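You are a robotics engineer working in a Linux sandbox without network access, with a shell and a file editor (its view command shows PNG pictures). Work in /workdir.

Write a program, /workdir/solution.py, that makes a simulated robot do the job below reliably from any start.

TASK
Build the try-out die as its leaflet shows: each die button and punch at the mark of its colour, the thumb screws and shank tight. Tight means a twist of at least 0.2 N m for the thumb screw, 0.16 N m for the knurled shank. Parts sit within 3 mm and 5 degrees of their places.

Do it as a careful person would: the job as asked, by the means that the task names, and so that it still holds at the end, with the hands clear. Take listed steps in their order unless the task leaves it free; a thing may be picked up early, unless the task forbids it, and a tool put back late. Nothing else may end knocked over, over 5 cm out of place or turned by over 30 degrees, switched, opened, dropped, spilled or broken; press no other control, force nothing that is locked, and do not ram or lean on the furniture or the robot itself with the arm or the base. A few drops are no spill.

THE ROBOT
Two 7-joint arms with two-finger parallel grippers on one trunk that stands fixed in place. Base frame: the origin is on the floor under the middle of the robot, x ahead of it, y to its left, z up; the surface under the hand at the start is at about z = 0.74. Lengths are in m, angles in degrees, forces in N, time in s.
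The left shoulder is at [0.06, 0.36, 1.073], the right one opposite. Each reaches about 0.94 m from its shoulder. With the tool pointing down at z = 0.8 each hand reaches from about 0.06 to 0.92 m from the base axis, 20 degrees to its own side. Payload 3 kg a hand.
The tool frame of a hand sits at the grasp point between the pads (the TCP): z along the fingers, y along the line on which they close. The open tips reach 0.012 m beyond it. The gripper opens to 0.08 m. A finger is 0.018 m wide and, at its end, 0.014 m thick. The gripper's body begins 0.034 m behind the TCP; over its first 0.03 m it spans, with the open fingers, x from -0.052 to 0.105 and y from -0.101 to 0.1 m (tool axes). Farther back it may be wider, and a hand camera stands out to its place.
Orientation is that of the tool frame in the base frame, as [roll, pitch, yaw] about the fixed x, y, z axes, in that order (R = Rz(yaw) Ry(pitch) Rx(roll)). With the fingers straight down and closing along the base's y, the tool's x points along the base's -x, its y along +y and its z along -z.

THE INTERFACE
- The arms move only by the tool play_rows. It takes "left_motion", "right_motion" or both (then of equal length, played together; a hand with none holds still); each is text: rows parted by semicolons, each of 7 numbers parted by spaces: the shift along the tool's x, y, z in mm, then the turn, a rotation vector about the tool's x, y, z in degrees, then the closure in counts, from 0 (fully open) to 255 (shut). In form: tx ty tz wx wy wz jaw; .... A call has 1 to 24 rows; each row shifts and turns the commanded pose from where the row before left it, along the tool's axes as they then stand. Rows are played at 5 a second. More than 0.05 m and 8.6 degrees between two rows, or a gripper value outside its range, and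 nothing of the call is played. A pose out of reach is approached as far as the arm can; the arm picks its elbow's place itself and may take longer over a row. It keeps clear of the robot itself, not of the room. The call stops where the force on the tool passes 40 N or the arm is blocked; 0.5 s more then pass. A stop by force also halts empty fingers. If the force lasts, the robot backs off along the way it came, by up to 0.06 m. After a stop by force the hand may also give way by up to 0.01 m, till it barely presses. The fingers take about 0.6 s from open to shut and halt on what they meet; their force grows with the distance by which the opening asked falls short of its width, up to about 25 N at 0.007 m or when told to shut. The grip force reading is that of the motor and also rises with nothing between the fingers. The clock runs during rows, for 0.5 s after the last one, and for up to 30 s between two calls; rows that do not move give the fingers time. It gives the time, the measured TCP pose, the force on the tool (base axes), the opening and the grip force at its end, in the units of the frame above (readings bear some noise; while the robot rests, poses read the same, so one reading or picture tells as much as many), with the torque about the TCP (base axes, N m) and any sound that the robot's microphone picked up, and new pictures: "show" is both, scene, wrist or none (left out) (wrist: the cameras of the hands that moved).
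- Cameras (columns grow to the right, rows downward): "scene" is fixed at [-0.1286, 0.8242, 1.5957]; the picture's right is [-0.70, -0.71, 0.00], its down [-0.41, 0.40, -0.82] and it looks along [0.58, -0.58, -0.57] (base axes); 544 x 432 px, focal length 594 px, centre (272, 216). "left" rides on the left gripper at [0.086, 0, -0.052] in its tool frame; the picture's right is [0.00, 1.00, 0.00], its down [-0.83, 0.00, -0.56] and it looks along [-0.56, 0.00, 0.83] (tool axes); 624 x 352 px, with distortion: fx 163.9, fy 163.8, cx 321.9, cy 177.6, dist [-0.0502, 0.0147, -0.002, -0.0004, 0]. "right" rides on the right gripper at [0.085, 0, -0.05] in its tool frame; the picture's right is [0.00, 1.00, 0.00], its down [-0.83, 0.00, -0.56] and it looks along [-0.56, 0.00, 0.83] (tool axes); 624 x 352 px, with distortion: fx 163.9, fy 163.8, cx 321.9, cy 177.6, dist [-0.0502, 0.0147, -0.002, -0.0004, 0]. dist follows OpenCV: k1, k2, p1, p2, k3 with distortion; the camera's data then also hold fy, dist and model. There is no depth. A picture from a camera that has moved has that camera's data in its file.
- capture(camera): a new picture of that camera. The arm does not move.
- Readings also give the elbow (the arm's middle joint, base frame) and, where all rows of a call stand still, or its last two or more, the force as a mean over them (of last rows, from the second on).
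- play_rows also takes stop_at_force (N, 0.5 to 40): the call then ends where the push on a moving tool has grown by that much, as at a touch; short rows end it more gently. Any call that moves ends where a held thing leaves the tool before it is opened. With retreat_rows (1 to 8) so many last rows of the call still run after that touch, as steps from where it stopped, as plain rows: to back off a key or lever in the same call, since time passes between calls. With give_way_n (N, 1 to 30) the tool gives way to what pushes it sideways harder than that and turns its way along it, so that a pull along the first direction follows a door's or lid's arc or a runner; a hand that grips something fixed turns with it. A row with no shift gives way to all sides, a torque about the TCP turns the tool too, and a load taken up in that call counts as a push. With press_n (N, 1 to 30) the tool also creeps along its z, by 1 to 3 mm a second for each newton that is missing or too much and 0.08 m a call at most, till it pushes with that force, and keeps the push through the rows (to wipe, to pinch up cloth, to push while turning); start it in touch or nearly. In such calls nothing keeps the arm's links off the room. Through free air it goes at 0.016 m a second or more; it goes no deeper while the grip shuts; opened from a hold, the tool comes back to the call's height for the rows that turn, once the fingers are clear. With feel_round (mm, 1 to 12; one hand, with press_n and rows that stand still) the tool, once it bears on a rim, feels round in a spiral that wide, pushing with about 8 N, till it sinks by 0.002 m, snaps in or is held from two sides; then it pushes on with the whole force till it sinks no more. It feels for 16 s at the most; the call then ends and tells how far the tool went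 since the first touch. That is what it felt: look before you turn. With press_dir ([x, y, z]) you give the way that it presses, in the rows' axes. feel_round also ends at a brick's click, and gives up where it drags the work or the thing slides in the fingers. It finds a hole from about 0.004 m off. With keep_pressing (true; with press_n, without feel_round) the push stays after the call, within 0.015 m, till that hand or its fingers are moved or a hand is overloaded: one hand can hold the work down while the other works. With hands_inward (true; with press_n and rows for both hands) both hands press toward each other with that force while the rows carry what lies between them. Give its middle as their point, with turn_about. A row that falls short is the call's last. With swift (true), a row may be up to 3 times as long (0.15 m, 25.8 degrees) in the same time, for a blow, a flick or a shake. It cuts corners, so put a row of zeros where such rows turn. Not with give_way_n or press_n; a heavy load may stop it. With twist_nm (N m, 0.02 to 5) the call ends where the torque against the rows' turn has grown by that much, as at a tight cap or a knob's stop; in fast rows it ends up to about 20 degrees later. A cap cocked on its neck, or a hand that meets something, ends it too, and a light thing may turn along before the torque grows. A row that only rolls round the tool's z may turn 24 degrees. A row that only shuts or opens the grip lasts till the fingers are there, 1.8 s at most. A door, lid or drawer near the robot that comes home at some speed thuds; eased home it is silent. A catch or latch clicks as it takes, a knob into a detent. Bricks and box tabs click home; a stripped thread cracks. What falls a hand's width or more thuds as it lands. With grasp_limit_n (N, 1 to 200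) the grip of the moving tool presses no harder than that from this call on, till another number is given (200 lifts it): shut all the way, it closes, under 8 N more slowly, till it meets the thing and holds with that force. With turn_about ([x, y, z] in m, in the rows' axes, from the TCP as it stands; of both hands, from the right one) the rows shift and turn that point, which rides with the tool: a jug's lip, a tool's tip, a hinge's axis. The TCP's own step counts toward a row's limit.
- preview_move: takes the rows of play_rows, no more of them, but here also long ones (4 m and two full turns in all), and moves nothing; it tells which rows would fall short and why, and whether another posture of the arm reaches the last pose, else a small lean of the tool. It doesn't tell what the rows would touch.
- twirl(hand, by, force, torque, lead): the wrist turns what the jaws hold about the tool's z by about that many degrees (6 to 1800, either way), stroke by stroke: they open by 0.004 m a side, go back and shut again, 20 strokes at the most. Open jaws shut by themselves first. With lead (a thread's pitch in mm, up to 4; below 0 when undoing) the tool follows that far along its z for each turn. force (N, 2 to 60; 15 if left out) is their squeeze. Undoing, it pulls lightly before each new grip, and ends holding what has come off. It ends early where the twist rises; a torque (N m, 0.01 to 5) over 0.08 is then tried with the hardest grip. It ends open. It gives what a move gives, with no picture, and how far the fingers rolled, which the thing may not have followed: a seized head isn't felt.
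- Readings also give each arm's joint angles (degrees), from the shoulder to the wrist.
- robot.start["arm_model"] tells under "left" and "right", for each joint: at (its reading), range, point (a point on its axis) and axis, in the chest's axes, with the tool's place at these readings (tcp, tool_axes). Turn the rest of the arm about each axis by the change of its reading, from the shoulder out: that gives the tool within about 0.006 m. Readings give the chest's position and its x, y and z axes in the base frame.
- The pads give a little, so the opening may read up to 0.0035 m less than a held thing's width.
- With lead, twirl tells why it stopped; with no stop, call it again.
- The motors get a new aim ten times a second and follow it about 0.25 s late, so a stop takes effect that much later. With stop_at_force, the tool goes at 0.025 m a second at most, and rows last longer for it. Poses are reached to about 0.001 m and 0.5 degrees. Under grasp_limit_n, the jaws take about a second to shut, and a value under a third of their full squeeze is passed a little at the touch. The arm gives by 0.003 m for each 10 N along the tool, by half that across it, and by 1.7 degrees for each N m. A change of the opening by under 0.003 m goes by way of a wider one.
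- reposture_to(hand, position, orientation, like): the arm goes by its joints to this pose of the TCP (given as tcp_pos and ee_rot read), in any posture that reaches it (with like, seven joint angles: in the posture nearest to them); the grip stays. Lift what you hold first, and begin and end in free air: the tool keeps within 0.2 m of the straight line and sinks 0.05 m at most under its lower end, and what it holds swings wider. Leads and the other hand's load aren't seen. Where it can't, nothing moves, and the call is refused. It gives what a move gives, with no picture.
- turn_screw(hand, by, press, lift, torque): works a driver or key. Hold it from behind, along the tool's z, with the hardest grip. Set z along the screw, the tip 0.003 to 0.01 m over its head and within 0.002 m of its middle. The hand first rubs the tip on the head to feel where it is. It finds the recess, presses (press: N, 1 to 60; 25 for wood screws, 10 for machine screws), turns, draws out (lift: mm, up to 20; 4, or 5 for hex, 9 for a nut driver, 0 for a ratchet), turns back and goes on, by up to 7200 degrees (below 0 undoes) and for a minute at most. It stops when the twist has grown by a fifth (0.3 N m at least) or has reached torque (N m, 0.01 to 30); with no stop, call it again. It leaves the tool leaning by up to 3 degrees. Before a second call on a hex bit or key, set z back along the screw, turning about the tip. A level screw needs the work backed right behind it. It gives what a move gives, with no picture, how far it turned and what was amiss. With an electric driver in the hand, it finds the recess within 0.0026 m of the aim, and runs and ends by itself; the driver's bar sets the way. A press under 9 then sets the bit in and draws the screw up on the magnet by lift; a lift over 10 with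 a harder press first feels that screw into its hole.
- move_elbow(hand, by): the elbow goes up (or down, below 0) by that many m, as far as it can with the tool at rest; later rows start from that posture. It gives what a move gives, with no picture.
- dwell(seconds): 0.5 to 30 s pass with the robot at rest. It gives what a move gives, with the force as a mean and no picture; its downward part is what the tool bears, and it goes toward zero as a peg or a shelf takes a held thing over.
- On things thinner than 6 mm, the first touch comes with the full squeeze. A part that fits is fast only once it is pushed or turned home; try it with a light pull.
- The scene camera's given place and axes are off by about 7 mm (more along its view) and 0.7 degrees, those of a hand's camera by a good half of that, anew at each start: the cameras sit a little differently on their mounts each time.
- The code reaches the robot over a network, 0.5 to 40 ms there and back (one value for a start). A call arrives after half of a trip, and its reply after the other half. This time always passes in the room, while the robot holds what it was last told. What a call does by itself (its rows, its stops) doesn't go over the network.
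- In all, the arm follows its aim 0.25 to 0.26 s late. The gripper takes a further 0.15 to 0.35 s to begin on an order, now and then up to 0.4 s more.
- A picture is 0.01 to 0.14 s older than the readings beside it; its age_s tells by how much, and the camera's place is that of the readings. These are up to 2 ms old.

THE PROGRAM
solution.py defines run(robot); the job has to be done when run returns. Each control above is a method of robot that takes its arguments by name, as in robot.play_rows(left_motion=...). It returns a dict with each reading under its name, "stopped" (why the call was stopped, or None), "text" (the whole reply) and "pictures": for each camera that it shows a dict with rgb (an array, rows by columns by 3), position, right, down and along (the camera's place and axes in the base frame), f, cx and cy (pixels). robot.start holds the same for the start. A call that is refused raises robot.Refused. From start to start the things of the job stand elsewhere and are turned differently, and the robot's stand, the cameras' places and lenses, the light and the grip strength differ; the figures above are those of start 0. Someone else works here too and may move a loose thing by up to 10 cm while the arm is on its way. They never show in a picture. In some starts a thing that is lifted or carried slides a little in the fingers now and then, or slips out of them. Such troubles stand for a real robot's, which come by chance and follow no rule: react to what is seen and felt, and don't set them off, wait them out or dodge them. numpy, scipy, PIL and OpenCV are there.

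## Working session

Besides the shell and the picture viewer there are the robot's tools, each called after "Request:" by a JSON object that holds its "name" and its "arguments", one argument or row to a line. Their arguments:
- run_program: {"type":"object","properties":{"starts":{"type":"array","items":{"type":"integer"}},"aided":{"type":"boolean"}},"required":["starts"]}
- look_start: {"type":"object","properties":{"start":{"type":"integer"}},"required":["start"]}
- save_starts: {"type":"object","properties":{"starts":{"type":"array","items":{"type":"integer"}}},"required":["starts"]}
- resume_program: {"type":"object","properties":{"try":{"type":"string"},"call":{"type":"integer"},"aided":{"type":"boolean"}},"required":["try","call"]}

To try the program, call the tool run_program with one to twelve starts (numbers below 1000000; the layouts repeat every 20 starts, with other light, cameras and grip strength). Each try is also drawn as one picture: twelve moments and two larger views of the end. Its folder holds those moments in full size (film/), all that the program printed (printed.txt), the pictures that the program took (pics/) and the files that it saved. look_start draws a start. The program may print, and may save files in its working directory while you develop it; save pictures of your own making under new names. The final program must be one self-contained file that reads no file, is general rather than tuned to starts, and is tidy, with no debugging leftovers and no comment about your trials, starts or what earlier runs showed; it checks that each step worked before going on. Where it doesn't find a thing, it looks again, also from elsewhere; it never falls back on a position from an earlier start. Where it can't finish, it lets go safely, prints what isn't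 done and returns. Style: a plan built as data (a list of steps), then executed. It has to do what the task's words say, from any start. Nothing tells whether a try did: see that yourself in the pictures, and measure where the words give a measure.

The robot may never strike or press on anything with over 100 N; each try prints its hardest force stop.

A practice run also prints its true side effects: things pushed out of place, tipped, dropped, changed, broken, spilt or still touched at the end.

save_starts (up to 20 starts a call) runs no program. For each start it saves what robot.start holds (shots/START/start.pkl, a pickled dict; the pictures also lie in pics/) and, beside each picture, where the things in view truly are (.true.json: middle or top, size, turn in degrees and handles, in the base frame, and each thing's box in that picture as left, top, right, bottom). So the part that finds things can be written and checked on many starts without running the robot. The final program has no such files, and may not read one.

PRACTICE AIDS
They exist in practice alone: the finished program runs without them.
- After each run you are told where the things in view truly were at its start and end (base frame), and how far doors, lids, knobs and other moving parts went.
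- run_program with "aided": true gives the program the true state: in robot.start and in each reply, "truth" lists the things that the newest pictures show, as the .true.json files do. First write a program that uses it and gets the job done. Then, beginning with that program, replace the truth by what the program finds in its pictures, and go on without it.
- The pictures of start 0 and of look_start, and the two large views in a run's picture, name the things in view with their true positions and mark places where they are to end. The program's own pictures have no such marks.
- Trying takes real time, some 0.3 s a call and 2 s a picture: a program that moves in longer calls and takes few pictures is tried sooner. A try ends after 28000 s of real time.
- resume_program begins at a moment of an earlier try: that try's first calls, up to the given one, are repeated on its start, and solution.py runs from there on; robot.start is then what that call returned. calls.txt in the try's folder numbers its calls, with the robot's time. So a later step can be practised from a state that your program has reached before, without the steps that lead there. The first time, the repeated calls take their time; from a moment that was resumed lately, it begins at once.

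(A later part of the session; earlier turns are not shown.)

```bash
cd /workdir && cat src/30_vision.py src/40_arm.py
```

```text
# ------------------------------------------------------------------ pictures

DULL, BRIGHT, BORE = range(3)  # metal is bright where it mirrors what is above it


@functools.cache
def network():
    """The layers of a small convolutional network that tells what each pixel shows: weights and biases."""
    values = np.sinh(np.frombuffer(zlib.decompress(base64.b64decode(NETWORK)), np.int8) / 20) / 10
    layers = []
    for shape in [(3, 3, 3, 16)] + [(3, 3, 16, 16)] * 6 + [(16, 13)]:
        weights, biases, values = np.split(values.astype(np.float32), [np.prod(shape), np.prod(shape) + shape[-1]])
        layers.append((weights.reshape(shape), biases))
    return layers


def recognise(rgb):
    """For each pixel of a picture: how likely each colour is, and whether it is dull, bright or a bore."""
    def convolve(image, layer):
        (weights, biases), (rows, columns) = network()[layer], image.shape[:2]
        padded = np.pad(image, ((1, 1), (1, 1), (0, 0)))
        return np.maximum(sum(padded[i:i + rows, j:j + columns] @ weights[i, j] for i, j in np.ndindex(3, 3)) + biases, 0)

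    def level(image, depth):
        fine = convolve(image, min(1 + depth, 3))
        if depth == 4:
            return fine
        coarse = level(cv2.resize(fine, None, fx=0.5, fy=0.5), depth + 1)
        return convolve(fine + cv2.resize(coarse, fine.shape[1::-1], interpolation=cv2.INTER_NEAREST), max(6 - depth, 4))

    shades = np.log((rgb + 10) / 100) @ np.array([[1 / 3, 4, 0], [1 / 3, -4, -4], [1 / 3, 0, 4]], np.float32)
    weights, biases = network()[-1]
    odds = np.exp(np.clip(weights.T @ level(convolve(shades, 0), 0).reshape(-1, 16).T + biases[:, None], -60, 60))
    bright, bore = odds[-2:] / (1 + odds[-2:])
    return np.float16(odds[:-2] / odds[:-2].sum(0)), np.float16([1 - bright, bright * (1 - bore), bore])


class Camera:
    """A hand camera: its lens, and where it sits on the tool."""

    def __init__(self, picture, tool):
        self.focal, self.centre = np.array([picture["f"], picture["fy"]]), np.array([picture["cx"], picture["cy"]])
        self.distortion = np.array(picture["dist"], float)
        axes = Rotation.from_matrix(np.transpose([picture[key] for key in ("right", "down", "along")])).as_matrix()
        self.mount = inverse(tool) @ frame(picture["position"], axes)
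        self.rows, self.columns = picture["rgb"].shape[:2]
        pixels = np.indices((self.rows, self.columns))[::-1].reshape(2, -1).T
        flat = cv2.undistortPoints(((pixels - self.centre) / self.focal)[:, None], np.eye(3), self.distortion)[:, 0]
        self.rays = unit(np.c_[flat, np.ones(len(flat))]).astype(np.float32)

    def project(self, points):
        """The pixel (column, row) of each point in the camera's frame."""
        depth = np.maximum(points[..., 2], MM)
        x, y = np.clip(points[..., 0] / depth, -3, 3), np.clip(points[..., 1] / depth, -3, 3)
        k1, k2, p1, p2, k3 = self.distortion
        r2 = x * x + y * y
        radial = 1 + r2 * (k1 + r2 * (k2 + r2 * k3)) + 2 * p1 * y + 2 * p2 * x
        return np.stack([x * radial + p2 * r2, y * radial + p1 * r2], -1) * self.focal + self.centre


class View:
    """One picture of a hand camera. Its colours are balanced on the white body of the hand."""

    def __init__(self, picture, camera, tool, opening):
        self.camera, self.tool = camera, tool
        self.fingers = Body(fingers(round(opening / MM)), tool)
        rgb = picture["rgb"].astype(np.float32)
        white = np.median(rgb[-14:, camera.columns // 3:-camera.columns // 3] + 1, axis=(0, 1))
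        rgb *= 120 / np.median(rgb + 1) * white.mean() / white
        self.light = (rgb / 120) ** 2.2
        self.colours, self.sheens = recognise(rgb)

    @property
    def pose(self):
        return self.tool @ self.camera.mount

    @property
    def eye(self):
        return self.pose[:3, 3]

    def project(self, points):
        return self.camera.project(apply(inverse(self.pose), points))

    def frames(self, pixels):
        """Which of these pixels lie inside the picture."""
        columns, rows = pixels[..., 0], pixels[..., 1]
        return (columns > 20) & (columns < self.camera.columns - 20) & (rows > 3) & (rows < self.camera.rows - 3)

    def behind_hand(self, rays):
        """How far each ray runs till it meets the camera's own hand (inf: it passes)."""
        return np.where(rays @ self.tool[:3, 2] < 0.33, 0, self.fingers.hit(self.eye, rays, 1.5 * MM))

    def light_at(self, pixels):
        return cv2.remap(self.light, pixels.astype(np.float32), None, cv2.INTER_CUBIC)


class Backdrop:
    """A view with the known bodies drawn into it: whatever differs from them is something new in front."""

    def __init__(self, view, bodies):
        self.view, self.eye = view, view.eye
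        self.rays = view.camera.rays @ view.pose[:3, :3].T.astype(np.float32)
        self.depth = view.behind_hand(self.rays)
        self.colour = np.full(len(self.rays), ROOM, np.uint8)
        self.votes = {}
        for body in bodies:
            self.add(body)

    def add(self, body):
        depth = body.hit(self.eye, self.rays, MM if body.kind.is_round else 0)
        nearer = depth < self.depth
        self.depth[nearer], self.colour[nearer] = depth[nearer], body.kind.colour
        self.votes = {}

    def evidence(self, points, colour, sheens=None):
        """For each point: whether it is in sight, and how its pixel speaks for (1) or against (-1) that colour."""
        view = self.view
        if colour not in self.votes:
            wanted, known = view.colours[colour].astype(np.float32), np.take_along_axis(view.colours, self.colour[None], 0)
            self.votes = {colour: np.where(self.colour == colour, 0.3 * wanted, 1.3 * wanted - 0.7 * known[0]) - 0.3}
        pixels = view.project(points)
        seen = view.frames(pixels)
        index = np.rint(pixels).astype(int) @ (1, view.camera.columns) * seen
        seen &= norm(points - self.eye) < self.depth[index] + 2 * MM
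        votes = self.votes[colour][index] * seen
        if sheens is not None:
            mirrors_bench = (sheens == DULL) & (colour == SILVER)
            votes *= np.where(votes > 0, 0.3 + 0.7 * view.sheens[sheens, index], 1 - 0.7 * mirrors_bench)
        return seen & (self.colour[index] != colour), votes


# ------------------------------------------------------------------ fitting shapes to pictures

def freedom(x=0.0, y=0.0, z=0.0, roll=0.0, pitch=0.0, yaw=0.0, axes=np.eye(3)):
    """The steps by which a pose may be off: mm along and degrees about the given axes, one to a row."""
    return np.r_[x * MM, y * MM, z * MM, np.radians([roll, pitch, yaw])][:, None] * np.kron(np.eye(2), axes.T)


MOUNT_FREEDOM = freedom(4, 4, 10, 0.7, 0.7, 0.7)


def match_edges(view, body, others, span):
    """The body's edge points in a view, their normals, how far along them an edge is seen, and how clearly."""
    eye = view.eye
    points, tangents = body.outline(eye)
    rays, ranges = unit(points - eye), norm(points - eye)
    seen = view.frames(view.project(points)) & (view.behind_hand(rays) > ranges)
    for other in others:
        if other is not body and seen.any():
            seen &= other.hit(eye, rays) > ranges - 2 * MM
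    if not seen.any():
        return np.zeros((0, 3)), np.zeros((0, 2)), np.zeros(0), np.zeros(0)
    points, pixels = points[seen], view.project(points[seen])
    normals = unit(view.project(points + tangents[seen] * MM / 10) - pixels)[:, ::-1] * (-1, 1)
    offsets = np.arange(-span - 1, span + 1.1, 0.5)
    light = view.light_at(pixels[:, None] + offsets[:, None] * normals[:, None])
    slope = norm(light[:, 2:] - light[:, :-2])
    before, here, after = slope[:, :-2], slope[:, 1:-1], slope[:, 2:]
    contrast = here / (norm(light[:, 2:-2]) + 0.15) * ((here > before) & (here >= after))
    best = np.arange(len(points)), np.argmax(contrast * np.exp(-(offsets[2:-2] / span) ** 2), 1)
    shift = 0.25 * (before - after)[best] / np.minimum((before - 2 * here + after)[best], -1e-9)
    clarity = contrast[best] ** 2 / (contrast[best] ** 2 + 0.08 ** 2)
    return points, normals, offsets[2:-2][best[1]] + np.clip(shift, -0.25, 0.25), clarity


def align(groups, views, others, spans, cameras=()):
    """Moves each group of bodies, and the mounts of the given cameras, till the edges lie on those in the views.

    groups: pairs of (bodies that move as one, their freedom). spans: how many pixels are searched in each round.
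    """
    freedoms = [free for _, free in groups] + [MOUNT_FREEDOM] * len(cameras)
    others = [*others, *(body for bodies, _ in groups for body in bodies)]
    total = np.zeros(6 * len(freedoms))
    for span in spans:
        normal, pull = np.eye(len(total)), -total
        for view, (index, (bodies, free)) in itertools.product(views, enumerate(groups)):
            for body in bodies:
                points, normals, offsets, clarity = match_edges(view, body, others, span)
                moved = view.project(points[:, None] + np.eye(3) * 1e-5) - view.project(points)[:, None]
                slope = np.einsum("nij,nj->ni", moved, normals) / 1e-5
                effect = np.zeros((len(points), len(freedoms), 6))
                effect[:, index] = np.c_[slope, np.cross(points - bodies[0].middle, slope)] @ free.T
                if view.camera in cameras:
                    slope, local = slope @ view.pose[:3, :3], apply(inverse(view.pose), points)
                    column = len(groups) + cameras.index(view.camera)
                    effect[:, column] = -np.c_[slope, np.cross(local, slope)] @ MOUNT_FREEDOM.T
                effect = effect.reshape(len(points), len(total))
                weight = clarity / (1 + (offsets / (0.3 * span)) ** 2) / max(span / 1.5, 1) ** 2
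                normal, pull = normal + effect.T @ (effect * weight[:, None]), pull + effect.T @ (weight * offsets)
        change = np.linalg.solve(normal, pull)
        total += change
        steps = [part @ free for part, free in zip(change.reshape(-1, 6), freedoms)]
        for (bodies, _), step in zip(groups, steps):
            move_together(bodies, nudged(frame(bodies[0].middle), step) @ shifted(bodies[0].pose, -bodies[0].middle))
        for camera, step in zip(cameras, steps[len(groups):]):
            camera.mount = camera.mount @ nudged(np.eye(4), step)


def agreement(bodies, views, others):
    """The share of the bodies' edges that lie on edges in the views."""
    offsets, clarity = np.hstack([match_edges(view, body, [*others, *bodies], 2)[2:] for view in views for body in bodies])
    return np.sum(clarity * np.exp(-offsets ** 2)) / (len(offsets) + 10)


def lock_on(bodies, free, views, others, guesses=()):
    """Aligns bodies that move as one: from where they are, else also from poses round about. Gives the agreement."""
    def aligned(pose, span):
        move_together(bodies, pose)
        align([(bodies, free)], views, others, np.geomspace(span, 1.5, 4 + span // 3))
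        return agreement(bodies, views, others), bodies[0].pose

    before, dice = bodies[0].pose, np.random.default_rng(0)
    share, pose = aligned(before, 4)
    if share < 0.6:
        guesses = [before, *guesses, *(nudged(before, step) for step in dice.normal(size=(8, 6)) @ free)]
        rival = max((aligned(guess, 18) for guess in guesses), key=lambda option: option[0])
        if rival[0] > share + 0.04:
            share, pose = rival
    move_together(bodies, pose)
    return share


def coverage(kind, poses, backdrops, place):
    """For each pose near a place: the area that looks like the kind less the area that does not, and the area in sight."""
    every = 1 + len(kind.shape.skin[0]) // 450
    points, normals, bores = (samples[::every] for samples in kind.shape.skin)
    points, normals = apply(poses, points), normals @ np.swapaxes(poses[:, :3, :3], 1, 2)
    score, whole = 0, 0
    for backdrop in backdrops:
        to_eye = backdrop.eye - points
        squareness = np.einsum("psk,psk->ps", to_eye, normals)
        area = np.maximum(squareness, 0) / norm(to_eye) ** 3
        sheens = np.where(bores, BORE, 2 * squareness * normals[..., 2] > to_eye[..., 2]) if kind.is_round else None
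        seen, votes = backdrop.evidence(points, kind.colour, sheens)
        score, whole = score + np.sum(area * votes, 1), whole + np.sum(area * seen, 1)
    patch = every * kind.shape.spacing ** 2 / sum(norm(backdrop.eye - place) ** -2 for backdrop in backdrops)
    return score * patch, whole * patch


def likeness(body, backdrops):
    """How well the views bear out a body: 1 if it is plainly there, -1 if it is plainly not, 0 if it is hidden."""
    score, whole = coverage(body.kind, body.pose[None], backdrops, body.middle)
    return score[0] / (whole[0] + 15 * MM ** 2)


def is_there(body, backdrops):
    """Whether the views bear out a body, and at least two of them each by itself."""
    return likeness(body, backdrops) > 0.25 and sum(likeness(body, [backdrop]) > 0.2 for backdrop in backdrops) > 1


def sightings(colour, backdrops, grid, blur):
    """The places of a grid where two or more views agree on something new of that colour, the plainest first."""
    votes, voters, loudest = 0, 0.3, 0
    for backdrop in backdrops:
        seen, value = backdrop.evidence(grid, colour)
        weight = np.minimum(0.25 / norm(grid - backdrop.eye), 1) ** 2
        votes, voters, loudest = votes + weight * value, voters + weight * seen, np.maximum(loudest, weight * value)
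    share = ndimage.gaussian_filter(np.maximum((votes - loudest) / voters, 0), blur)
    peaks = (share == ndimage.maximum_filter(share, np.round(4 * np.array(blur) + 1).astype(int))) & (share > 0.02)
    return grid[peaks][np.argsort(-share[peaks])]


def slant(poses):
    """By how many degrees each pose is off standing or lying flat."""
    return wrapped(np.degrees(np.arccos(np.clip(poses[:, 2, 2], -1, 1))), 90)


def plausibility(kind, poses, backdrops, place, support):
    """The coverage of each pose, less something where it leans, floats over its support or is sunk in it."""
    shape, score = kind.shape, coverage(kind, poses, backdrops, place)[0]
    if support:
        feelers = apply(poses, np.vstack([shape.hull[::3], np.linspace(shape.low, shape.high, 9) * UP]))
        gap = np.min([body.distance(feelers, 20 * MM) for body in support], axis=(0, 2))
        score -= 0.15 * np.abs(score) * (np.abs(slant(poses)) > 5) + np.maximum(np.abs(gap) - MM, 0) * shape.reach
    return score


def best_poses(kind, seeds, free, backdrops, support, rounds=14):
    """Improves the likeliest of these poses by random trials. Gives those that differ, the best first."""
    shape, dice, place = kind.shape, np.random.default_rng(0), apply(seeds[0], kind.shape.middle)
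    poses, scores = seeds, plausibility(kind, seeds, backdrops, place, support)
    for size, count in zip(np.geomspace(1, 0.1, rounds), np.geomspace(24, 4, rounds).astype(int)):
        order = np.argsort(-scores)
        best_of_each_tilt = np.sort(np.unique(np.round(poses[order, 2, 2] * 1.6), return_index=True)[1])
        order = np.r_[order[best_of_each_tilt], np.delete(order, best_of_each_tilt)][:count]
        tried = np.repeat(poses[order], 100 // len(order), 0)
        steps = dice.normal(size=(len(tried), 6)) * (dice.random((len(tried), 6)) < 0.7) @ free * size
        middles = apply(tried, [shape.middle])[:, 0] + steps[:, :3]
        tried[:, :3, :3] = Rotation.from_rotvec(steps[:, 3:]).as_matrix() @ tried[:, :3, :3]
        slight = np.radians(slant(tried))[:, None]
        righting = unit(np.cross(tried[:, :3, 2], UP)) * slight * (np.abs(slight) * shape.reach < 4 * MM)
        tried[:, :3, :3] = Rotation.from_rotvec(righting).as_matrix() @ tried[:, :3, :3]
        tried[:, :3, 3] = middles - tried[:, :3, :3] @ shape.middle
        rated = np.c_[scores[order], plausibility(kind, tried, backdrops, place, support).reshape(len(order), -1)]
        tried = np.concatenate([poses[order, None], tried.reshape(len(order), -1, 4, 4)], 1)
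        poses, scores = tried[np.arange(len(order)), rated.argmax(1)], rated.max(1)
    poses = poses[np.argsort(-scores)]
    ends = apply(poses, [shape.low * UP, shape.high * UP]).reshape(-1, 6)
    return [pose for index, pose in enumerate(poses) if np.all(norm(ends[:index] - ends[index]) > 4 * MM)]


# ------------------------------------------------------------------ the arms

class Trouble(Exception):
    """Something did not go as it should; the step may be tried again."""


class Linkage:
    """The joints of one arm."""

    def __init__(self, model, chest):
        self.zero = np.array(model["at"])
        self.low, self.high = np.transpose(model["range"])
        self.pivots = apply(chest, model["point"])
        self.axes = unit(np.array(model["axis"])) @ chest[:3, :3].T
        self.tool = chest @ frame(model["tcp"], Rotation.from_matrix(np.transpose(model["tool_axes"])).as_matrix())
        self.shoulder = self.pivots[0]

    def forward(self, joints):
        """For each row of joint angles: the tool's pose, and the pivots and axes of the joints."""
        motion, pivots, axes = np.tile(np.eye(4), (len(joints), 1, 1)), [], []
        for pivot, axis, angles in zip(self.pivots, self.axes, np.radians(joints - self.zero).T):
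            pivots.append(motion[:, :3, :3] @ pivot + motion[:, :3, 3])
            axes.append(motion[:, :3, :3] @ axis)
            motion[:, :3, :3] = motion[:, :3, :3] @ Rotation.from_rotvec(np.outer(angles, axis)).as_matrix()
            motion[:, :3, 3] = pivots[-1] - motion[:, :3, :3] @ pivot
        return motion @ self.tool, np.stack(pivots, 1), np.stack(axes, 1)

    def solve(self, poses):
        """For each tool pose: joint angles with the elbow up, and by how many degrees they are within limits."""
        poses = np.array(poses)
        joints = np.tile(self.zero, (len(poses), 1))
        for round_ in range(28):
            now, pivots, axes = self.forward(joints)
            along = now[:, :3, 2]
            twist = np.arctan2(np.sum(now[:, :3, 1] * poses[:, :3, 0] - now[:, :3, 0] * poses[:, :3, 1], 1),
                               np.sum(now[:, :3, :2] * poses[:, :3, :2], (1, 2)))
            error = np.c_[4 * (poses - now)[:, :3, 3], np.cross(along, poses[:, :3, 2]) + along * twist[:, None]]
            effect = np.concatenate([4 * np.cross(axes, now[:, None, :3, 3] - pivots), axes], 2)
            ease = np.radians(-joints) * [0, 0, 0.5, 0, 0.1, 0, 0] * (round_ < 20)
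            ease[:, 6] = twist * np.sum(along * axes[:, 6], 1)
            error -= np.einsum("njk,nj->nk", effect, ease)
            push = np.linalg.solve(effect.transpose(0, 2, 1) @ effect + 0.004 * np.eye(6), error[..., None])
            step = (effect @ push)[..., 0]
            joints = joints + np.degrees(ease + step / np.maximum(1, norm(step) / 0.35)[:, None])
        middle = (self.low + self.high) / 2
        joints = middle + wrapped(joints - middle)
        slack = np.minimum(np.minimum(joints - self.low, self.high - joints).min(1), np.abs(joints[:, 3]) - 38)
        return joints, np.where(norm(error) < 0.01, slack, -90)


class Arm:
    """One arm: what it last read, what it holds, and its moves."""

    def __init__(self, robot, name):
        start = robot.start
        self.robot, self.name = robot, name
        self.linkage = Linkage(start["arm_model"][name], frame(start["chest position"], np.transpose(start["chest axes"])))
        self.rest = frame(self.linkage.shoulder * (1, 1.1, 1) + (0.3, 0, 0)) @ DOWN
        self.opening = OPEN
        self.load = None  # the body in the fingers, with its pose in the tool's frame
        self.read(start)
        self.camera = Camera(start["pictures"][name], self.pose)
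        self.first_view = View(start["pictures"][name], self.camera, self.pose, self.width)

    def read(self, reply):
        def reading(key):
            return np.array(reply[f"{self.name}_{key}"])

        self.pose = frame(reading("tcp_pos"), Rotation.from_euler("xyz", reading("ee_rot"), degrees=True).as_matrix())
        self.width, self.joints, self.stopped = float(reading("grip_width")), reading("joint angles"), reply["stopped"]
        if self.load and self.width < 4 * MM:
            raise Trouble(f"the {self.load.kind.name} slipped out of the fingers")
        return reply

    def distance(self, points):
        return norm((points - self.linkage.shoulder)[..., :2])

    @property
    def at_rest(self):
        return mismatch(self.pose, self.rest) < 0.03

    def play(self, poses, **options):
        """Goes through these poses, one to a row, till a call is stopped."""
        jaw = round(255 * (1 - self.opening / OPEN))
        steps = [step_between(np.eye(4), inverse(a) @ b) for a, b in zip([self.pose, *poses], poses)]
        rows = [" ".join(f"{value:.3f}" for value in (*step[:3] / MM, *np.degrees(step[3:]))) + f" {jaw}" for step in steps]
        for first in range(0, len(rows), 24):
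            self.read(self.robot.play_rows(**{f"{self.name}_motion": ";".join(rows[first:first + 24])}, **options))
            if self.stopped:
                return

    def move(self, *targets, pace=0.03, **options):
        """Goes along straight lines through these poses, by at most `pace` metres in a row."""
        self.play(along_lines([self.pose, *targets], pace, 8), **options)

    def settle(self, target, within=0.5 * MM):
        """Goes to a pose close by, and takes up what the joints have left over."""
        for _ in range(4):
            if mismatch(self.pose, target) > within:
                self.move(target, pace=5 * MM, stop_at_force=10)
                if self.stopped:
                    return

    def raise_elbow(self):
        """Brings the elbow back up, where the plans take it to be."""
        joints, slack = self.linkage.solve([self.pose])
        now, wanted = self.linkage.forward(np.vstack([self.joints, joints]))[1][:, 3, 2]
        if slack[0] > 0 and wanted - now > 0.015:
            self.read(self.robot.move_elbow(hand=self.name, by=float(wanted - now)))

    def grip(self, opening):
        if opening != self.opening:
            self.opening = opening
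            self.play([self.pose])

    def look(self):
        self.read(self.robot.dwell(seconds=0.5))
        return View(self.robot.capture(camera=self.name)["pictures"][self.name], self.camera, self.pose, self.width)
```

```bash
cd /workdir && cat src/50_scene.py
```

```text
# ------------------------------------------------------------------ what stands where

def resting_poses(kind, place):
    """Rough poses in which a part may rest with its middle or its head at a place."""
    shape = kind.shape
    if kind.is_round:
        ways = [np.eye(4)] + [turn("z", a) @ turn("y", 90) for a in range(0, 180 if kind.ends_alike else 360, 20)]
        ways += [turn("x", 180)] * (not kind.ends_alike)
        ways += [turn("z", a) @ turn("y", 50) for a in range(0, 360, 45) if not kind.stands]
        anchors, levels = (shape.middle, UP * (shape.high[2] - 4 * MM)), (0, 12 * MM)
    else:
        ways, anchors, levels = [turn("z", a) for a in range(0, 180, 10)], (shape.middle,), (0, 12 * MM, 22 * MM)
    poses = []
    for way, anchor in itertools.product(ways, anchors):
        pose = shifted(way, place - apply(way, anchor))
        lowest = apply(pose, shape.hull)[:, 2].min()
        poses += [pose] + [shifted(pose, UP * (BENCH_Z + level - lowest)) for level in levels]
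    return np.array(poses)


def find_flat(kind, backdrops, grid, blur):
    """The best pose of a large thing that stands flat at the height of the bench."""
    places = sightings(kind.colour, backdrops, grid, (blur, blur, 0))[:2]
    if not len(places):
        raise Trouble(f"the {kind.name} is not in sight")
    seeds = np.array([frame((*place[:2], BENCH_Z)) @ turn("z", a) for place in places for a in range(0, 360, 10)])
    play = kind.shape.reach / MM / 8
    return best_poses(kind, seeds, freedom(play, play, yaw=6), backdrops, [], 20)[0]


def by_gold_mark(body, backdrops):
    """The body's pose or that pose turned end for end, whichever puts its first mark on something gold."""
    (x0, x1), (y0, y1), (z, _) = body.shape.marks[0]
    patch = lattice(np.linspace(x0 - 3 * MM, x1 + 3 * MM, 9), np.linspace(y0 - 4 * MM, y1 + 4 * MM, 9), [z + MM])

    def warmth(pose):
        points, total = apply(pose, patch[:, :, 0]), 0
        for backdrop in backdrops:
            light = backdrop.view.light_at(backdrop.view.project(points))[backdrop.evidence(points, GOLD)[0]]
            total += np.sum(light[:, 0] > 2 * light[:, 2])
        return total

    return max((body.pose, body.pose @ turn("z", 180)), key=warmth)


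def facing(backdrops, place, count=5):
    """The nearest views that have a place in sight."""
    clear = [backdrop for backdrop in backdrops if backdrop.evidence(place[None] + UP * 5 * MM, ORANGE)[1][0]]
    return sorted(clear or backdrops, key=lambda backdrop: norm(backdrop.eye - place))[:count]


class Scene:
    """All that is known of the room, the tray and board, the die (its shoe first) and the loose parts."""

    def __init__(self, views):
        grid = lattice(np.arange(-0.4, 1.3, 0.02), np.arange(-1.3, 1.3, 0.02), [BENCH_Z])
        self.bench = Body(BENCH, find_flat(BENCH_IN_VIEW, [Backdrop(view, []) for view in views], grid, 12))
        self.fixtures, self.die, self.loose = [Body(UNSEEN, self.bench.pose)], [], []

    @property
    def room(self):
        return [self.bench, Body(LEAFLET_STAND, self.bench.pose @ LEAFLET_ON_BENCH), Body(WALLS, self.bench.pose)]

    def bodies(self, but=()):
        return [body for body in (*self.room, *self.fixtures, *self.die, *self.loose) if body not in but]

    def from_front_edge(self, points):
        return apply(inverse(self.bench.pose), points)[..., 0] - BENCH.shape.low[0]

    def grid(self, spacing, heights, place=None, radius=1.0):
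        """Points over the bench, or over the piece of it round a place."""
        middle = np.zeros(3) if place is None else apply(inverse(self.bench.pose), place)
        middle = np.clip(middle, BENCH.shape.low, BENCH.shape.high)
        low, high = np.maximum(middle - radius, BENCH.shape.low), np.minimum(middle + radius, BENCH.shape.high)
        return apply(self.bench.pose, lattice(spread(low[0], high[0], spacing), spread(low[1], high[1], spacing), heights))

    def find_fixtures(self, views):
        """Finds the tray, the board and the shoe, and from them how the cameras sit on the hands."""
        backdrops, found = [Backdrop(view, self.room[:2]) for view in views], []
        for kind in TRAY, BOARD, SHOE:
            body = Body(kind, find_flat(kind, backdrops, self.grid(0.01, [0.015]), 6))
            if kind is BOARD:
                body.pose = max((body.pose @ turn("z", a) for a in (0, 90)), key=lambda pose: abs(pose[:, 0] @ self.bench.pose[:, 0]))
            if kind is SHOE:
                body.pose = by_gold_mark(body, backdrops)
            found.append(body)
            for backdrop in backdrops:
                backdrop.add(body)
        cameras = list(dict.fromkeys(view.camera for view in views))
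        align([([body], freedom(10, 10, yaw=3)) for body in found], views, [], np.geomspace(8, 1.5, 30), cameras)
        align([([self.bench], freedom(20, 20, yaw=3))], views, found + self.room[1:2], (16, 12, 8, 6, 4, 2))
        self.fixtures, self.die = found[:2], found[2:]

    def find_die(self, views, others=()):
        """Makes the poses of the shoe and of all that is fitted to it agree with new views."""
        shoe, before, others = self.die[0], self.die[0].pose, [*self.bodies(but=self.die), *others]
        if lock_on(self.die, freedom(6, 6, yaw=4), views, others) < 0.45:
            move_together(self.die, before)
            pose = find_flat(SHOE, [Backdrop(view, others) for view in views], self.grid(0.01, [0.02], shoe.middle, 0.2), 6)
            pose = max((pose, pose @ turn("z", 180)), key=lambda pose: pose[:, 0] @ before[:, 0])
            if lock_on(self.die, freedom(6, 6, yaw=4), views, others, [pose]) < 0.4:
                move_together(self.die, before)
                raise Trouble("the die shoe is not where it was")
        plates = [body for body in self.die if not body.kind.is_round]
        align([([plate], freedom(0.3, 0.3, yaw=0.2)) for plate in plates], views, others + self.die, (2, 1.5, 1.5))

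    def find_parts(self, views, place=None, radius=1.0):
        """Finds the loose parts anew, all over the bench or round a place."""
        doubted = [part for part in self.loose if place is None or norm((part.middle - place)[:2]) < radius]
        backdrops = [Backdrop(view, self.bodies(but=doubted)) for view in views]
        self.loose = [part for part in self.loose if part not in doubted]
        grid = self.grid(4 * MM, np.arange(6, 126, 6) * MM, place, radius + 0.02)
        unfitted = collections.Counter(PARTS) - collections.Counter(body.kind for body in self.die)
        for colour in sorted({kind.colour for kind in unfitted}):
            kinds = [kind for kind in unfitted.elements() if kind.colour == colour]
            places = (sightings(colour, backdrops, grid, (1, 1, 1)) if kinds[0].is_round
                      else sightings(colour, backdrops, grid[::3, ::3], (2, 2, 1)))
            self.find_colour(kinds, places, backdrops, doubted)
        for part in doubted:
            if (sum(other.kind is part.kind for other in self.loose) < unfitted[part.kind] and likeness(part, backdrops) > -0.1
                    and all(norm(part.middle - other.middle) > 15 * MM for other in self.loose)):
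                self.loose.append(part)

    def find_colour(self, kinds, places, backdrops, former):
        """Explains the sightings of one colour by parts of these kinds, the part that explains the most first."""
        def merit(part, near, place, support):
            return plausibility(part.kind, part.pose[None], near, place, support)[0]

        offers, bodies = [], self.bodies()
        for place, kind in itertools.product(places[:2 * len(kinds) + 1], dict.fromkeys(kinds)):
            near = facing(backdrops, place)
            support = [body for body in bodies if body.distance(place) < 2 * kind.shape.reach + 0.02] or [self.bench]
            free = freedom(5, 5, 4, 15, 15, 15) if kind.is_round else freedom(15, 15, 4, 2, 2, 6)
            poses = best_poses(kind, resting_poses(kind, place), free, near, support)[:3]
            poses += [part.pose for part in former if part.kind is kind and part.distance(place) < 0.01]
            offers += [(Body(kind, pose), near, place, support) for pose in poses]
        while offers := [offer for offer in offers if offer[0].kind in kinds and is_there(*offer[:2]) and merit(*offer) > 0]:
            favourite, near, *where = max(offers, key=lambda offer: merit(*offer))
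            rivals = [part for part, *_ in offers if norm(part.middle - favourite.middle) < 0.025
                      and merit(part, near, *where) > 0.65 * merit(favourite, near, *where)]
            views = [backdrop.view for backdrop in near]
            shares = {part: self.sharpen(part, views) for part in rivals}
            part = max(rivals, key=lambda part: merit(part, near, *where) * shares[part])
            offers = [offer for offer in offers if offer[0] not in rivals]
            is_extra = sum(other.kind is part.kind for other in self.die + self.loose) >= PARTS.count(part.kind)
            if shares[part] > (0.5 if is_extra else 0.25):
                if len(part.shape.marks):
                    part.pose = by_gold_mark(part, near)
                kinds.remove(part.kind)
                self.loose.append(part)
                for backdrop in backdrops:
                    backdrop.add(part)

    def sharpen(self, part, views):
        """Lays a part's edges on those in the views and sets it on what bears it. Gives the agreement."""
        others, about_middle = self.bodies(but=[part]), frame(part.shape.middle)
        if not part.kind.is_round:
            lock_on([part], freedom(4, 4, 1, 1, 1, 2), views, others)
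        align([([part], freedom(1, 1, 1, 3, 3, 3))], views, others, (3, 2, 2, 1.5, 1.5))
        if part.kind.ends_alike and part.tilt > 90:
            part.pose = part.pose @ about_middle @ turn("x", 180) @ inverse(about_middle)
        if np.radians(part.tilt) * part.shape.reach < (1.5 * MM if part.kind.stands else 0.8 * MM):
            part.pose = frame(part.middle) @ turn("z", heading(part.pose[:, 0])) @ inverse(about_middle)
        poses = np.array([shifted(part.pose, UP * height) for height in np.linspace(4 * MM, -4 * MM, 21)])
        gaps = np.min([body.gaps(part.shape, poses, MM) for body in others], 0)
        if borne := np.argmax(gaps < min(gaps[0], 0) - 0.2 * MM):
            part.pose = poses[borne - 1]
        align([([part], freedom(1, 1, yaw=2))], views, others, (2, 1.5, 1.5))
        return agreement([part], views, others)
```

```bash
cd /workdir && cat src/60_planning.py
```

```text
# ------------------------------------------------------------------ choosing grips, views and ways

BLOCKED = 100.0  # the cost of what cannot be done
DICE = np.random.default_rng(0)
SPINS = np.array([turn("z", angle) for angle in range(0, 360, 15)])


def cheapest(costs, further_costs):
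    """The least total cost and its index. The further costs are dear to work out, so only those that matter are."""
    order, best = np.argsort(costs), (BLOCKED, 0)
    for first in range(0, len(order), 48):
        indices = order[first:first + 48]
        if costs[indices[0]] >= min(best[0] - 0.1, BLOCKED):
            break
        best = min(best, *zip(costs[indices] + further_costs(indices), indices))
    return best


def hand(opening, caution=1.0):
    """The pieces of a hand in the tool's frame, each with the room that it wants."""
    return [(Body(fingers(round(opening / MM)), np.eye(4)), 5 * MM * caution), (Body(PALM, np.eye(4)), 10 * MM * caution)]


def crowding(pieces, poses, bodies, leaving=False):
    """For each pose: what it costs that the pieces which ride on it come near the bodies.

    When leaving, nothing is too near that is no nearer than at the first pose.
    """
    costs = np.zeros(len(poses))
    for body, (piece, room) in itertools.product(bodies, pieces):
        free = costs < BLOCKED
        if not free.any():
            break
        gaps = body.gaps(piece.shape, poses[free] @ piece.pose, room)
        least = min(room / 8, 1.25 * MM, gaps[0] - MM / 2 if leaving else room)
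        costs[free] += 3 * (1 - np.maximum(gaps, 0) / room) ** 2 + (5 if body.movable else BLOCKED) * (gaps < least)
    return costs


def strain(arm, poses, bodies):
    """For each tool pose: what it costs that a joint comes near its limit, or the wrist or forearm near the bodies."""
    joints, slack = arm.linkage.solve(poses)
    _, pivots, axes = arm.linkage.forward(joints)
    elbow, wrist, across = pivots[:, 3], pivots[:, 5], 0.06 * axes[:, 5]
    balls = np.stack([wrist + share * (elbow - wrist) + side * across for share in (0, 0.3, 0.6) for side in (-1, 1)], 1)
    gaps = np.min([body.distance(balls, 0.1).min(1) for body in bodies], 0) - 0.06
    return (3 * np.maximum(1 - slack / 25, 0) ** 2 + 3 * (1 - gaps / 0.04) ** 2 + BLOCKED * ((slack < 4) | (gaps < 0)))


def trouble_at(arm, pieces, poses, bodies, leaving=False):
    costs = crowding(pieces, poses, bodies, leaving)
    if np.any(costs < BLOCKED):
        costs[costs < BLOCKED] += strain(arm, poses[costs < BLOCKED], bodies)
    return costs


def lean_cost(poses):
    lean = np.degrees(np.arccos(np.clip(-poses[:, 2, 2], -1, 1)))
    return lean / 40 + BLOCKED * (lean > 95)


def route(arm, target, scene):
    """Knots for a clear way to a pose, with the wrist turning the way round that it can go."""
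    start, bodies = arm.pose, scene.bodies()
    shares = np.linspace(0, 1, 7)[:, None]
    tools = arm.linkage.forward(arm.joints + shares * (arm.linkage.solve([target])[0] - arm.joints))[0]
    tools[0], tools[-1] = start, target
    if np.degrees(norm(step_between(tools[3], nudged(start, step_between(start, target) / 2))[3:])) < 25:
        tools = [nudged(start, step_between(start, target) * share) for share in shares]
    pieces = hand(max(arm.width, arm.opening), 2.5) + ([(arm.load, 12 * MM)] if arm.load else [])
    options, inward = [], scene.bench.pose[:3, 0]
    for lane, rise in itertools.product(((0, 1), (0, 0.17), (0, 0.08), (0.12, 1)), (None, 0, 0.02, 0.045, 0.07, 0.1, 0.15)):
        ends = np.array([start[:3, 3], target[:3, 3]])
        if rise is not None:
            ends[:, 2] = ends[:, 2].max() + rise
        depths = np.maximum(scene.from_front_edge(ends), 0)
        ends += np.outer(np.clip(depths, *lane) - depths, inward)
        cost = 5 * norm(np.diff([start[:3, 3], *ends, target[:3, 3]], axis=0)).sum()
        if arm.load:
            cost += 10 * (ends[:, 2].mean() - BENCH_Z)
            cost += 300 * norm(ends[1] - ends[0]) * np.maximum(0.12 - scene.from_front_edge(ends), 0).mean()
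        if all(abs(cost - option[0]) > 1e-6 for option in options):
            knots = [frame(place, tool[:3, :3]) for place, tool in zip(ends[0] + shares * (ends[1] - ends[0]), tools)]
            options.append((cost, knots + [target]))
    best = BLOCKED, None
    for cost, knots in sorted(options, key=lambda option: option[0]):
        if cost < best[0]:
            troubles = trouble_at(arm, pieces, np.array([start, *along_lines([start, *knots], 0.012, 6)]), bodies, True)
            troubles = np.maximum(troubles[2:-1] - min(troubles[0], troubles[-1], 3), 0)
            best = min(best, (cost + troubles.max(initial=0) + troubles.sum() / 10, knots), key=lambda option: option[0])
    if best[1] is None:
        raise Trouble(f"the {arm.name} hand finds no clear way")
    return best[1]


def viewpoint(arm, place, scene, earlier):
    """A tool pose from which the camera sees a place close up, and from another side than in the earlier views."""
    offsets = lattice((-0.03, 0.02, 0.07), (-0.07, 0, 0.07), (0.05, 0.08, 0.11, 0.15, 0.2)).reshape(-1, 3)
    turns = np.concatenate([SPINS @ DOWN @ turn("y", lean) for lean in (0, -25, 25)])
    poses = shifted(turns[:, None] @ np.array([frame(-offset) for offset in offsets]), place).reshape(-1, 4, 4)
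    eye = arm.camera.mount[:3, 3]
    sights, bodies = apply(poses, [eye])[:, 0] - place, scene.bodies()
    costs = norm(sights) / 0.04 + 2 * lean_cost(poses) + norm(poses[:, :3, 0] - arm.pose[:3, 0])
    costs += DICE.uniform(0, 0.5, len(poses))
    costs += 4 * np.tile(fingers(round(arm.opening / MM)).shape.hit(eye, offsets - eye, 12 * MM) < 1, len(turns))
    for body in bodies:
        if body.distance(place) > 3 * MM:
            costs += 4 * (body.hit(place, unit(sights), 2 * MM) < norm(sights))
    for view in earlier:
        costs += 6 * np.maximum(1 - norm(unit(sights) - unit(view.eye - place)) / 0.7, 0)
    cost, index = cheapest(costs, lambda indices: trouble_at(arm, hand(arm.opening, 3), poses[indices], bodies))
    if cost >= BLOCKED:
        raise Trouble(f"the {arm.name} hand finds no place to look from")
    return poses[index]


@functools.cache
def holds(kind):
    """The ways to hold a part: its poses in the tool's frame, the widths between the pads, and the costs."""
    shape, (low, high) = kind.shape, np.array(kind.band) * MM
    heights = {round(height, 4) for inset in (4, 8, 12) for height in (high - inset * MM, low + inset * MM)
               if low + 3.9 * MM < height < high - 3.9 * MM} if kind.is_round else {high / 2}
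    flank = lattice(np.linspace(-3, 3, 7) * MM, [0], spread(low, high, MM / 2)).reshape(-1, 3)
    found = []
    for pitch, depth in itertools.product(range(-170, 181, 10) if kind.is_round else range(-30, 31, 10), (0, 3, 5, 7, 8.5, 10)):
        base = frame(UP * depth * MM) @ turn("y", pitch) @ DOWN
        for height in heights:
            pose = base @ frame(-UP * height)
            x, _, z = apply(pose, flank).T
            share = np.mean((np.abs(x) < 9 * MM) & (z > -7 * MM) & (z < 12 * MM)) * max((high - low) / (13 * MM), 1)
            if share > 0.5 and PALM.shape.distance(apply(pose, shape.hull)).min() > 3 * MM:
                found.append((pose, shape.size[1], 6 * max(1 - share, 0) + 30 * abs(high - 6 * MM - height) * kind.is_round))
        if kind.is_round and pitch == 0:
            found += [(base @ turn("x", side) @ frame(-shape.middle), shape.size[2], 2 + depth / 4) for side in (-90, 90)]
    if len(shape.marks):
        found += [(pose @ turn("z", 180), width, cost) for pose, width, cost in found]
    return [np.array(column) for column in zip(*found)]


def likenesses(kind):
    """The turns that leave a part as it was."""
    turns = SPINS if kind.is_round else SPINS[:1] if len(kind.shape.marks) else SPINS[::12]
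    over = frame(kind.shape.middle) @ turn("y", 180) @ frame(-kind.shape.middle)
    return np.concatenate([turns, over @ turns]) if kind.ends_alike else turns


@dataclasses.dataclass
class Target:
    """Where a part may be put: its poses, what each costs, how far it slides in and how far it may be let fall."""

    poses: np.ndarray
    costs: np.ndarray
    slide: float = 0.0
    fall: float = 0.0


def plan_release(arm, hold, width, target, bodies):
    """The cheapest way to put down what is held so: the cost, which pose, and how far above it is let go."""
    falls = np.unique(np.linspace(0, target.fall, 5 + int(target.fall / 0.012)))
    tools = target.poses @ inverse(hold)
    poses = np.concatenate([shifted(tools, UP * fall) for fall in falls])
    costs = np.add.outer(2 * falls / (target.fall + 5 * MM), target.costs + lean_cost(tools)).ravel()
    pieces = hand(min(width + 10 * MM, OPEN))

    def further_costs(indices):
        totals = trouble_at(arm, pieces, poses[indices], bodies)
        free = totals < BLOCKED
        totals[free] += trouble_at(arm, pieces, shifted(tools[indices[free] % len(tools)], UP * (target.slide + 0.025)), bodies)
        return totals

    cost, index = cheapest(costs, further_costs)
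    return cost, index % len(tools), falls[index // len(tools)]


def way_out(arm, grasp, load, opening, bodies):
    """The cost and the shifts by which a part that is gripped so comes free: straight up, or out from under something."""
    resting = Body(load.kind, grasp @ load.pose)
    near = [body for body in bodies if body.gaps(resting.shape, resting.pose[None], 0.02)[0] < 0.02]
    heights = np.arange(0.03, 0.1, 0.01)
    lifted = crowding([(load, 10 * MM)], np.array([shifted(grasp, UP * height) for height in heights]), near)
    rise = UP * heights[np.argmin(lifted + 20 * heights)]
    sideways = [UP * 5 * MM + spin[:3, 0] * run for run in (0.015, 0.035, 0.06) for spin in SPINS[::3]]
    for cost, shifts in [(0, [rise])] + [(1 + 20 * norm(side), [UP * 5 * MM, side, side + rise]) for side in sideways]:
        poses = along_lines([shifted(grasp, UP * 4 * MM)] + [shifted(grasp, shift) for shift in shifts], 6 * MM, 8)
        if all(body.movable or body.gaps(load.shape, poses @ load.pose, MM).min() > -1.5 * MM for body in bodies):
            if crowding(hand(opening), poses, bodies).max() < BLOCKED:
                return cost + trouble_at(arm, hand(opening), poses[-1:], bodies)[0], shifts
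    return BLOCKED, []


@dataclasses.dataclass
class Transfer:
    """How a part is to be taken up and where it is to go."""

    cost: float = BLOCKED
    arm: Arm = None
    grasp: np.ndarray = None  # the tool's pose
    hold: np.ndarray = None   # the part's pose in the tool's frame
    width: float = 0.0
    opening: float = 0.0
    shifts: list = None       # the way out from the grasp
    target: Target = None


def plan_transfer(arms, part, target, bodies):
    """The cheapest way to take a part from where it is to a target."""
    pose, best = part.pose, Transfer()
    if part.kind.is_round and 3 < part.tilt < 177:
        pose = pose @ turn("z", heading(pose[2]))
    poses, widths, hold_costs = holds(part.kind)
    grasps = (pose @ likenesses(part.kind)[:, None] @ inverse(poses)).reshape(-1, 4, 4)
    ways = np.arange(len(grasps)) % len(poses)
    costs = hold_costs[ways] + lean_cost(grasps) + 6 * np.abs(grasps[:, 2, 1]) + BLOCKED * (np.abs(grasps[:, 2, 1]) > 0.6)
    least = np.array([np.min(target.costs + lean_cost(target.poses @ inverse(hold))) for hold in poses])
    openings = np.minimum(widths[:, None] + (14 * MM, 7 * MM), OPEN)
    release_cost = functools.cache(lambda arm, way: plan_release(arm, poses[way], widths[way], target, bodies)[0])

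    def worth_trying():
        """The cost under which an option may still win; the longer the search, the more it has to promise."""
        return best.cost - 0.3 - release_cost.cache_info().currsize / 25 * (best.cost < BLOCKED)

    order = np.argsort(costs + least[ways])
    arms = [arm for arm in arms if max(arm.distance(part.middle), arm.distance(target.poses[:, :3, 3]).min()) < 0.92]
    for indices, arm in itertools.product(np.split(order, range(200, len(order), 200)), arms):
        indices = indices[costs[indices] + least[ways[indices]] < worth_trying()]
        options = []
        for opening in np.unique(openings[ways[indices]]):
            some = indices[np.any(openings[ways[indices]] == opening, 1)]
            totals = costs[some] + 0.8 * (opening - widths[ways[some]] < 10 * MM)
            options += zip(totals + trouble_at(arm, hand(opening), grasps[some], bodies), some, itertools.repeat(opening))
        for cost, index, opening in sorted(options):
            way = ways[index]
            if cost + least[way] < worth_trying() and cost + release_cost(arm, way) < best.cost - 0.1:
                out_cost, shifts = way_out(arm, grasps[index], Body(part.kind, poses[way]), opening, bodies)
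                if (total := cost + release_cost(arm, way) + out_cost) < best.cost:
                    best = Transfer(total, arm, grasps[index], poses[way], widths[way], opening, shifts, target)
    return best


def plan_best(arms, part, goals, bodies):
    """The cheapest transfer to one of several targets, each given with what it costs in itself."""
    best = Transfer()
    for extra, target in goals:
        if extra + 3 < best.cost:
            transfer = plan_transfer(arms, part, target, bodies)
            best = min(best, dataclasses.replace(transfer, cost=transfer.cost + extra), key=lambda option: option.cost)
    return best


def resting_places(part, scene):
    """Targets at which a part can be put down in the open, to be taken up in a better grip."""
    kind, bodies = part.kind, scene.bodies(but=[part])
    tray = scene.fixtures[0]
    levels = [scene.grid(0.02, [0]), apply(tray.pose, lattice(spread(-0.095, 0.095, 0.02), spread(-0.115, 0.115, 0.02), [0.012]))]
    spots = np.vstack([level.reshape(-1, 3) for level in levels] + [apply(tray.pose, np.array(TRAY_TOPS) * MM)])
    inside = np.min((BENCH.shape.high - np.abs(apply(inverse(scene.bench.pose), spots)))[:, :2], 1)
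    room = np.full(len(spots), 0.07)
    for body in bodies[1:]:
        for point in body.hull:
            room = np.where(point[2] > spots[:, 2] + 3 * MM, np.minimum(room, norm((spots - point)[:, :2])), room)
        room[body.distance(spots + UP * 3 * MM) < 0] = 0
    costs = 40 * (0.07 - room) + 4 * norm(spots - scene.die[0].middle) + DICE.uniform(0, 0.5, len(spots))
    costs += BLOCKED * ((room < kind.shape.reach + 5 * MM) | (norm((spots - part.middle)[:, :2]) < 0.02))

    def target(way, extra, groups):
        chosen = [index for group in groups for index in np.argsort(costs + BLOCKED * ~group)[:3] if group[index]]
        base = shifted(way, -apply(way, kind.shape.middle) * (1, 1, 0) - UP * apply(way, kind.shape.hull)[:, 2].min())
        turns = SPINS @ base if way[2, 2] > 0.9 else (SPINS[::2, None] @ base @ SPINS[::6]).reshape(-1, 4, 4)
        return Target(np.concatenate([shifted(turns, spots[index]) for index in chosen]), np.repeat(costs[chosen] + extra, len(turns)))

    height = spots[:, 2] - BENCH_Z
    if kind.stands:
        yield target(np.eye(4), 0, [(inside > 0.06) & (height < 0.02), (inside > 0.025) & (inside < 0.06), height > 0.02])
    else:
        holes, depth = HOLDERS[kind is SCREW]
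        empty = [place for place in apply(tray.pose, np.array(holes) * MM)
                 if all(norm((other.middle - place)[:2]) > 0.02 for other in scene.loose)]
        if empty:
            poses = np.concatenate([shifted(SPINS, place) for place in empty])
            yield Target(poses, np.ones(len(poses)), depth * MM, 12 * MM)
    yield target(turn("y", 90), 4, [(inside > 0.09) & (height < 0.02)])


def plan_drag(arms, scene):
    """The post by which the shoe is best drawn, and the shift; None where it stands well enough."""
    shoe, others = scene.die[0], scene.bodies(but=[scene.bench, *scene.die])
    posts = np.outer(POSTS, (MM, 0, 0))

    def stretch(arm, points):
        return (np.maximum(arm.distance(points) - 0.68, 0) / 0.05) ** 2

    def unhandiness(poses):
        tops = apply(poses, posts)
        reach = [np.min([stretch(arm, part.middle) + stretch(arm, tops if part.kind.is_round else poses[:, None, :3, 3]).max(1)
                         for arm in arms], 0) for part in scene.loose]
        aside = (np.maximum(np.abs(scene.from_front_edge(tops) - 0.12).max(1) - 0.025, 0) / 0.025) ** 2
        room = [body.gaps(SHOE.shape, poses, 0.05) for body in others]
        return np.mean(reach, 0) + aside + 2 * np.sum((1 - np.array(room) / 0.05) ** 2, 0)

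    best = unhandiness(shoe.pose[None])[0] - 0.4, None
    least_gaps = [body.gaps(SHOE.shape, shoe.pose[None], 0.016)[0] - MM for body in others]
    for post, spin in itertools.product(posts, SPINS):
        poses, stride = [shoe.pose], spin[:3, 0] * 0.015
        for _ in range(10):
            lever, top = poses[-1][:3, :3] @ post, apply(poses[-1], post)
            swivel = np.degrees(np.cross(lever, stride)[2] / (lever @ lever + SHOE_DRAG_RADIUS ** 2))
            poses.append(frame(top + stride) @ turn("z", swivel) @ frame(-top) @ poses[-1])
        poses = np.array(poses[1:])
        clear = [body.gaps(SHOE.shape, poses, 0.016) > gap for body, gap in zip(others, least_gaps)]
        clear.append(apply(inverse(scene.bench.pose) @ poses, SHOE.shape.hull)[..., 0].min(1) > BENCH.shape.low[0] - 5 * MM)
        for count, cost in enumerate(unhandiness(poses)[np.cumprod(np.all(clear, 0)) > 0], 1):
            best = min(best, (cost + 0.06 * count, (post, stride * count)), key=lambda option: option[0])
    return best[1]
```

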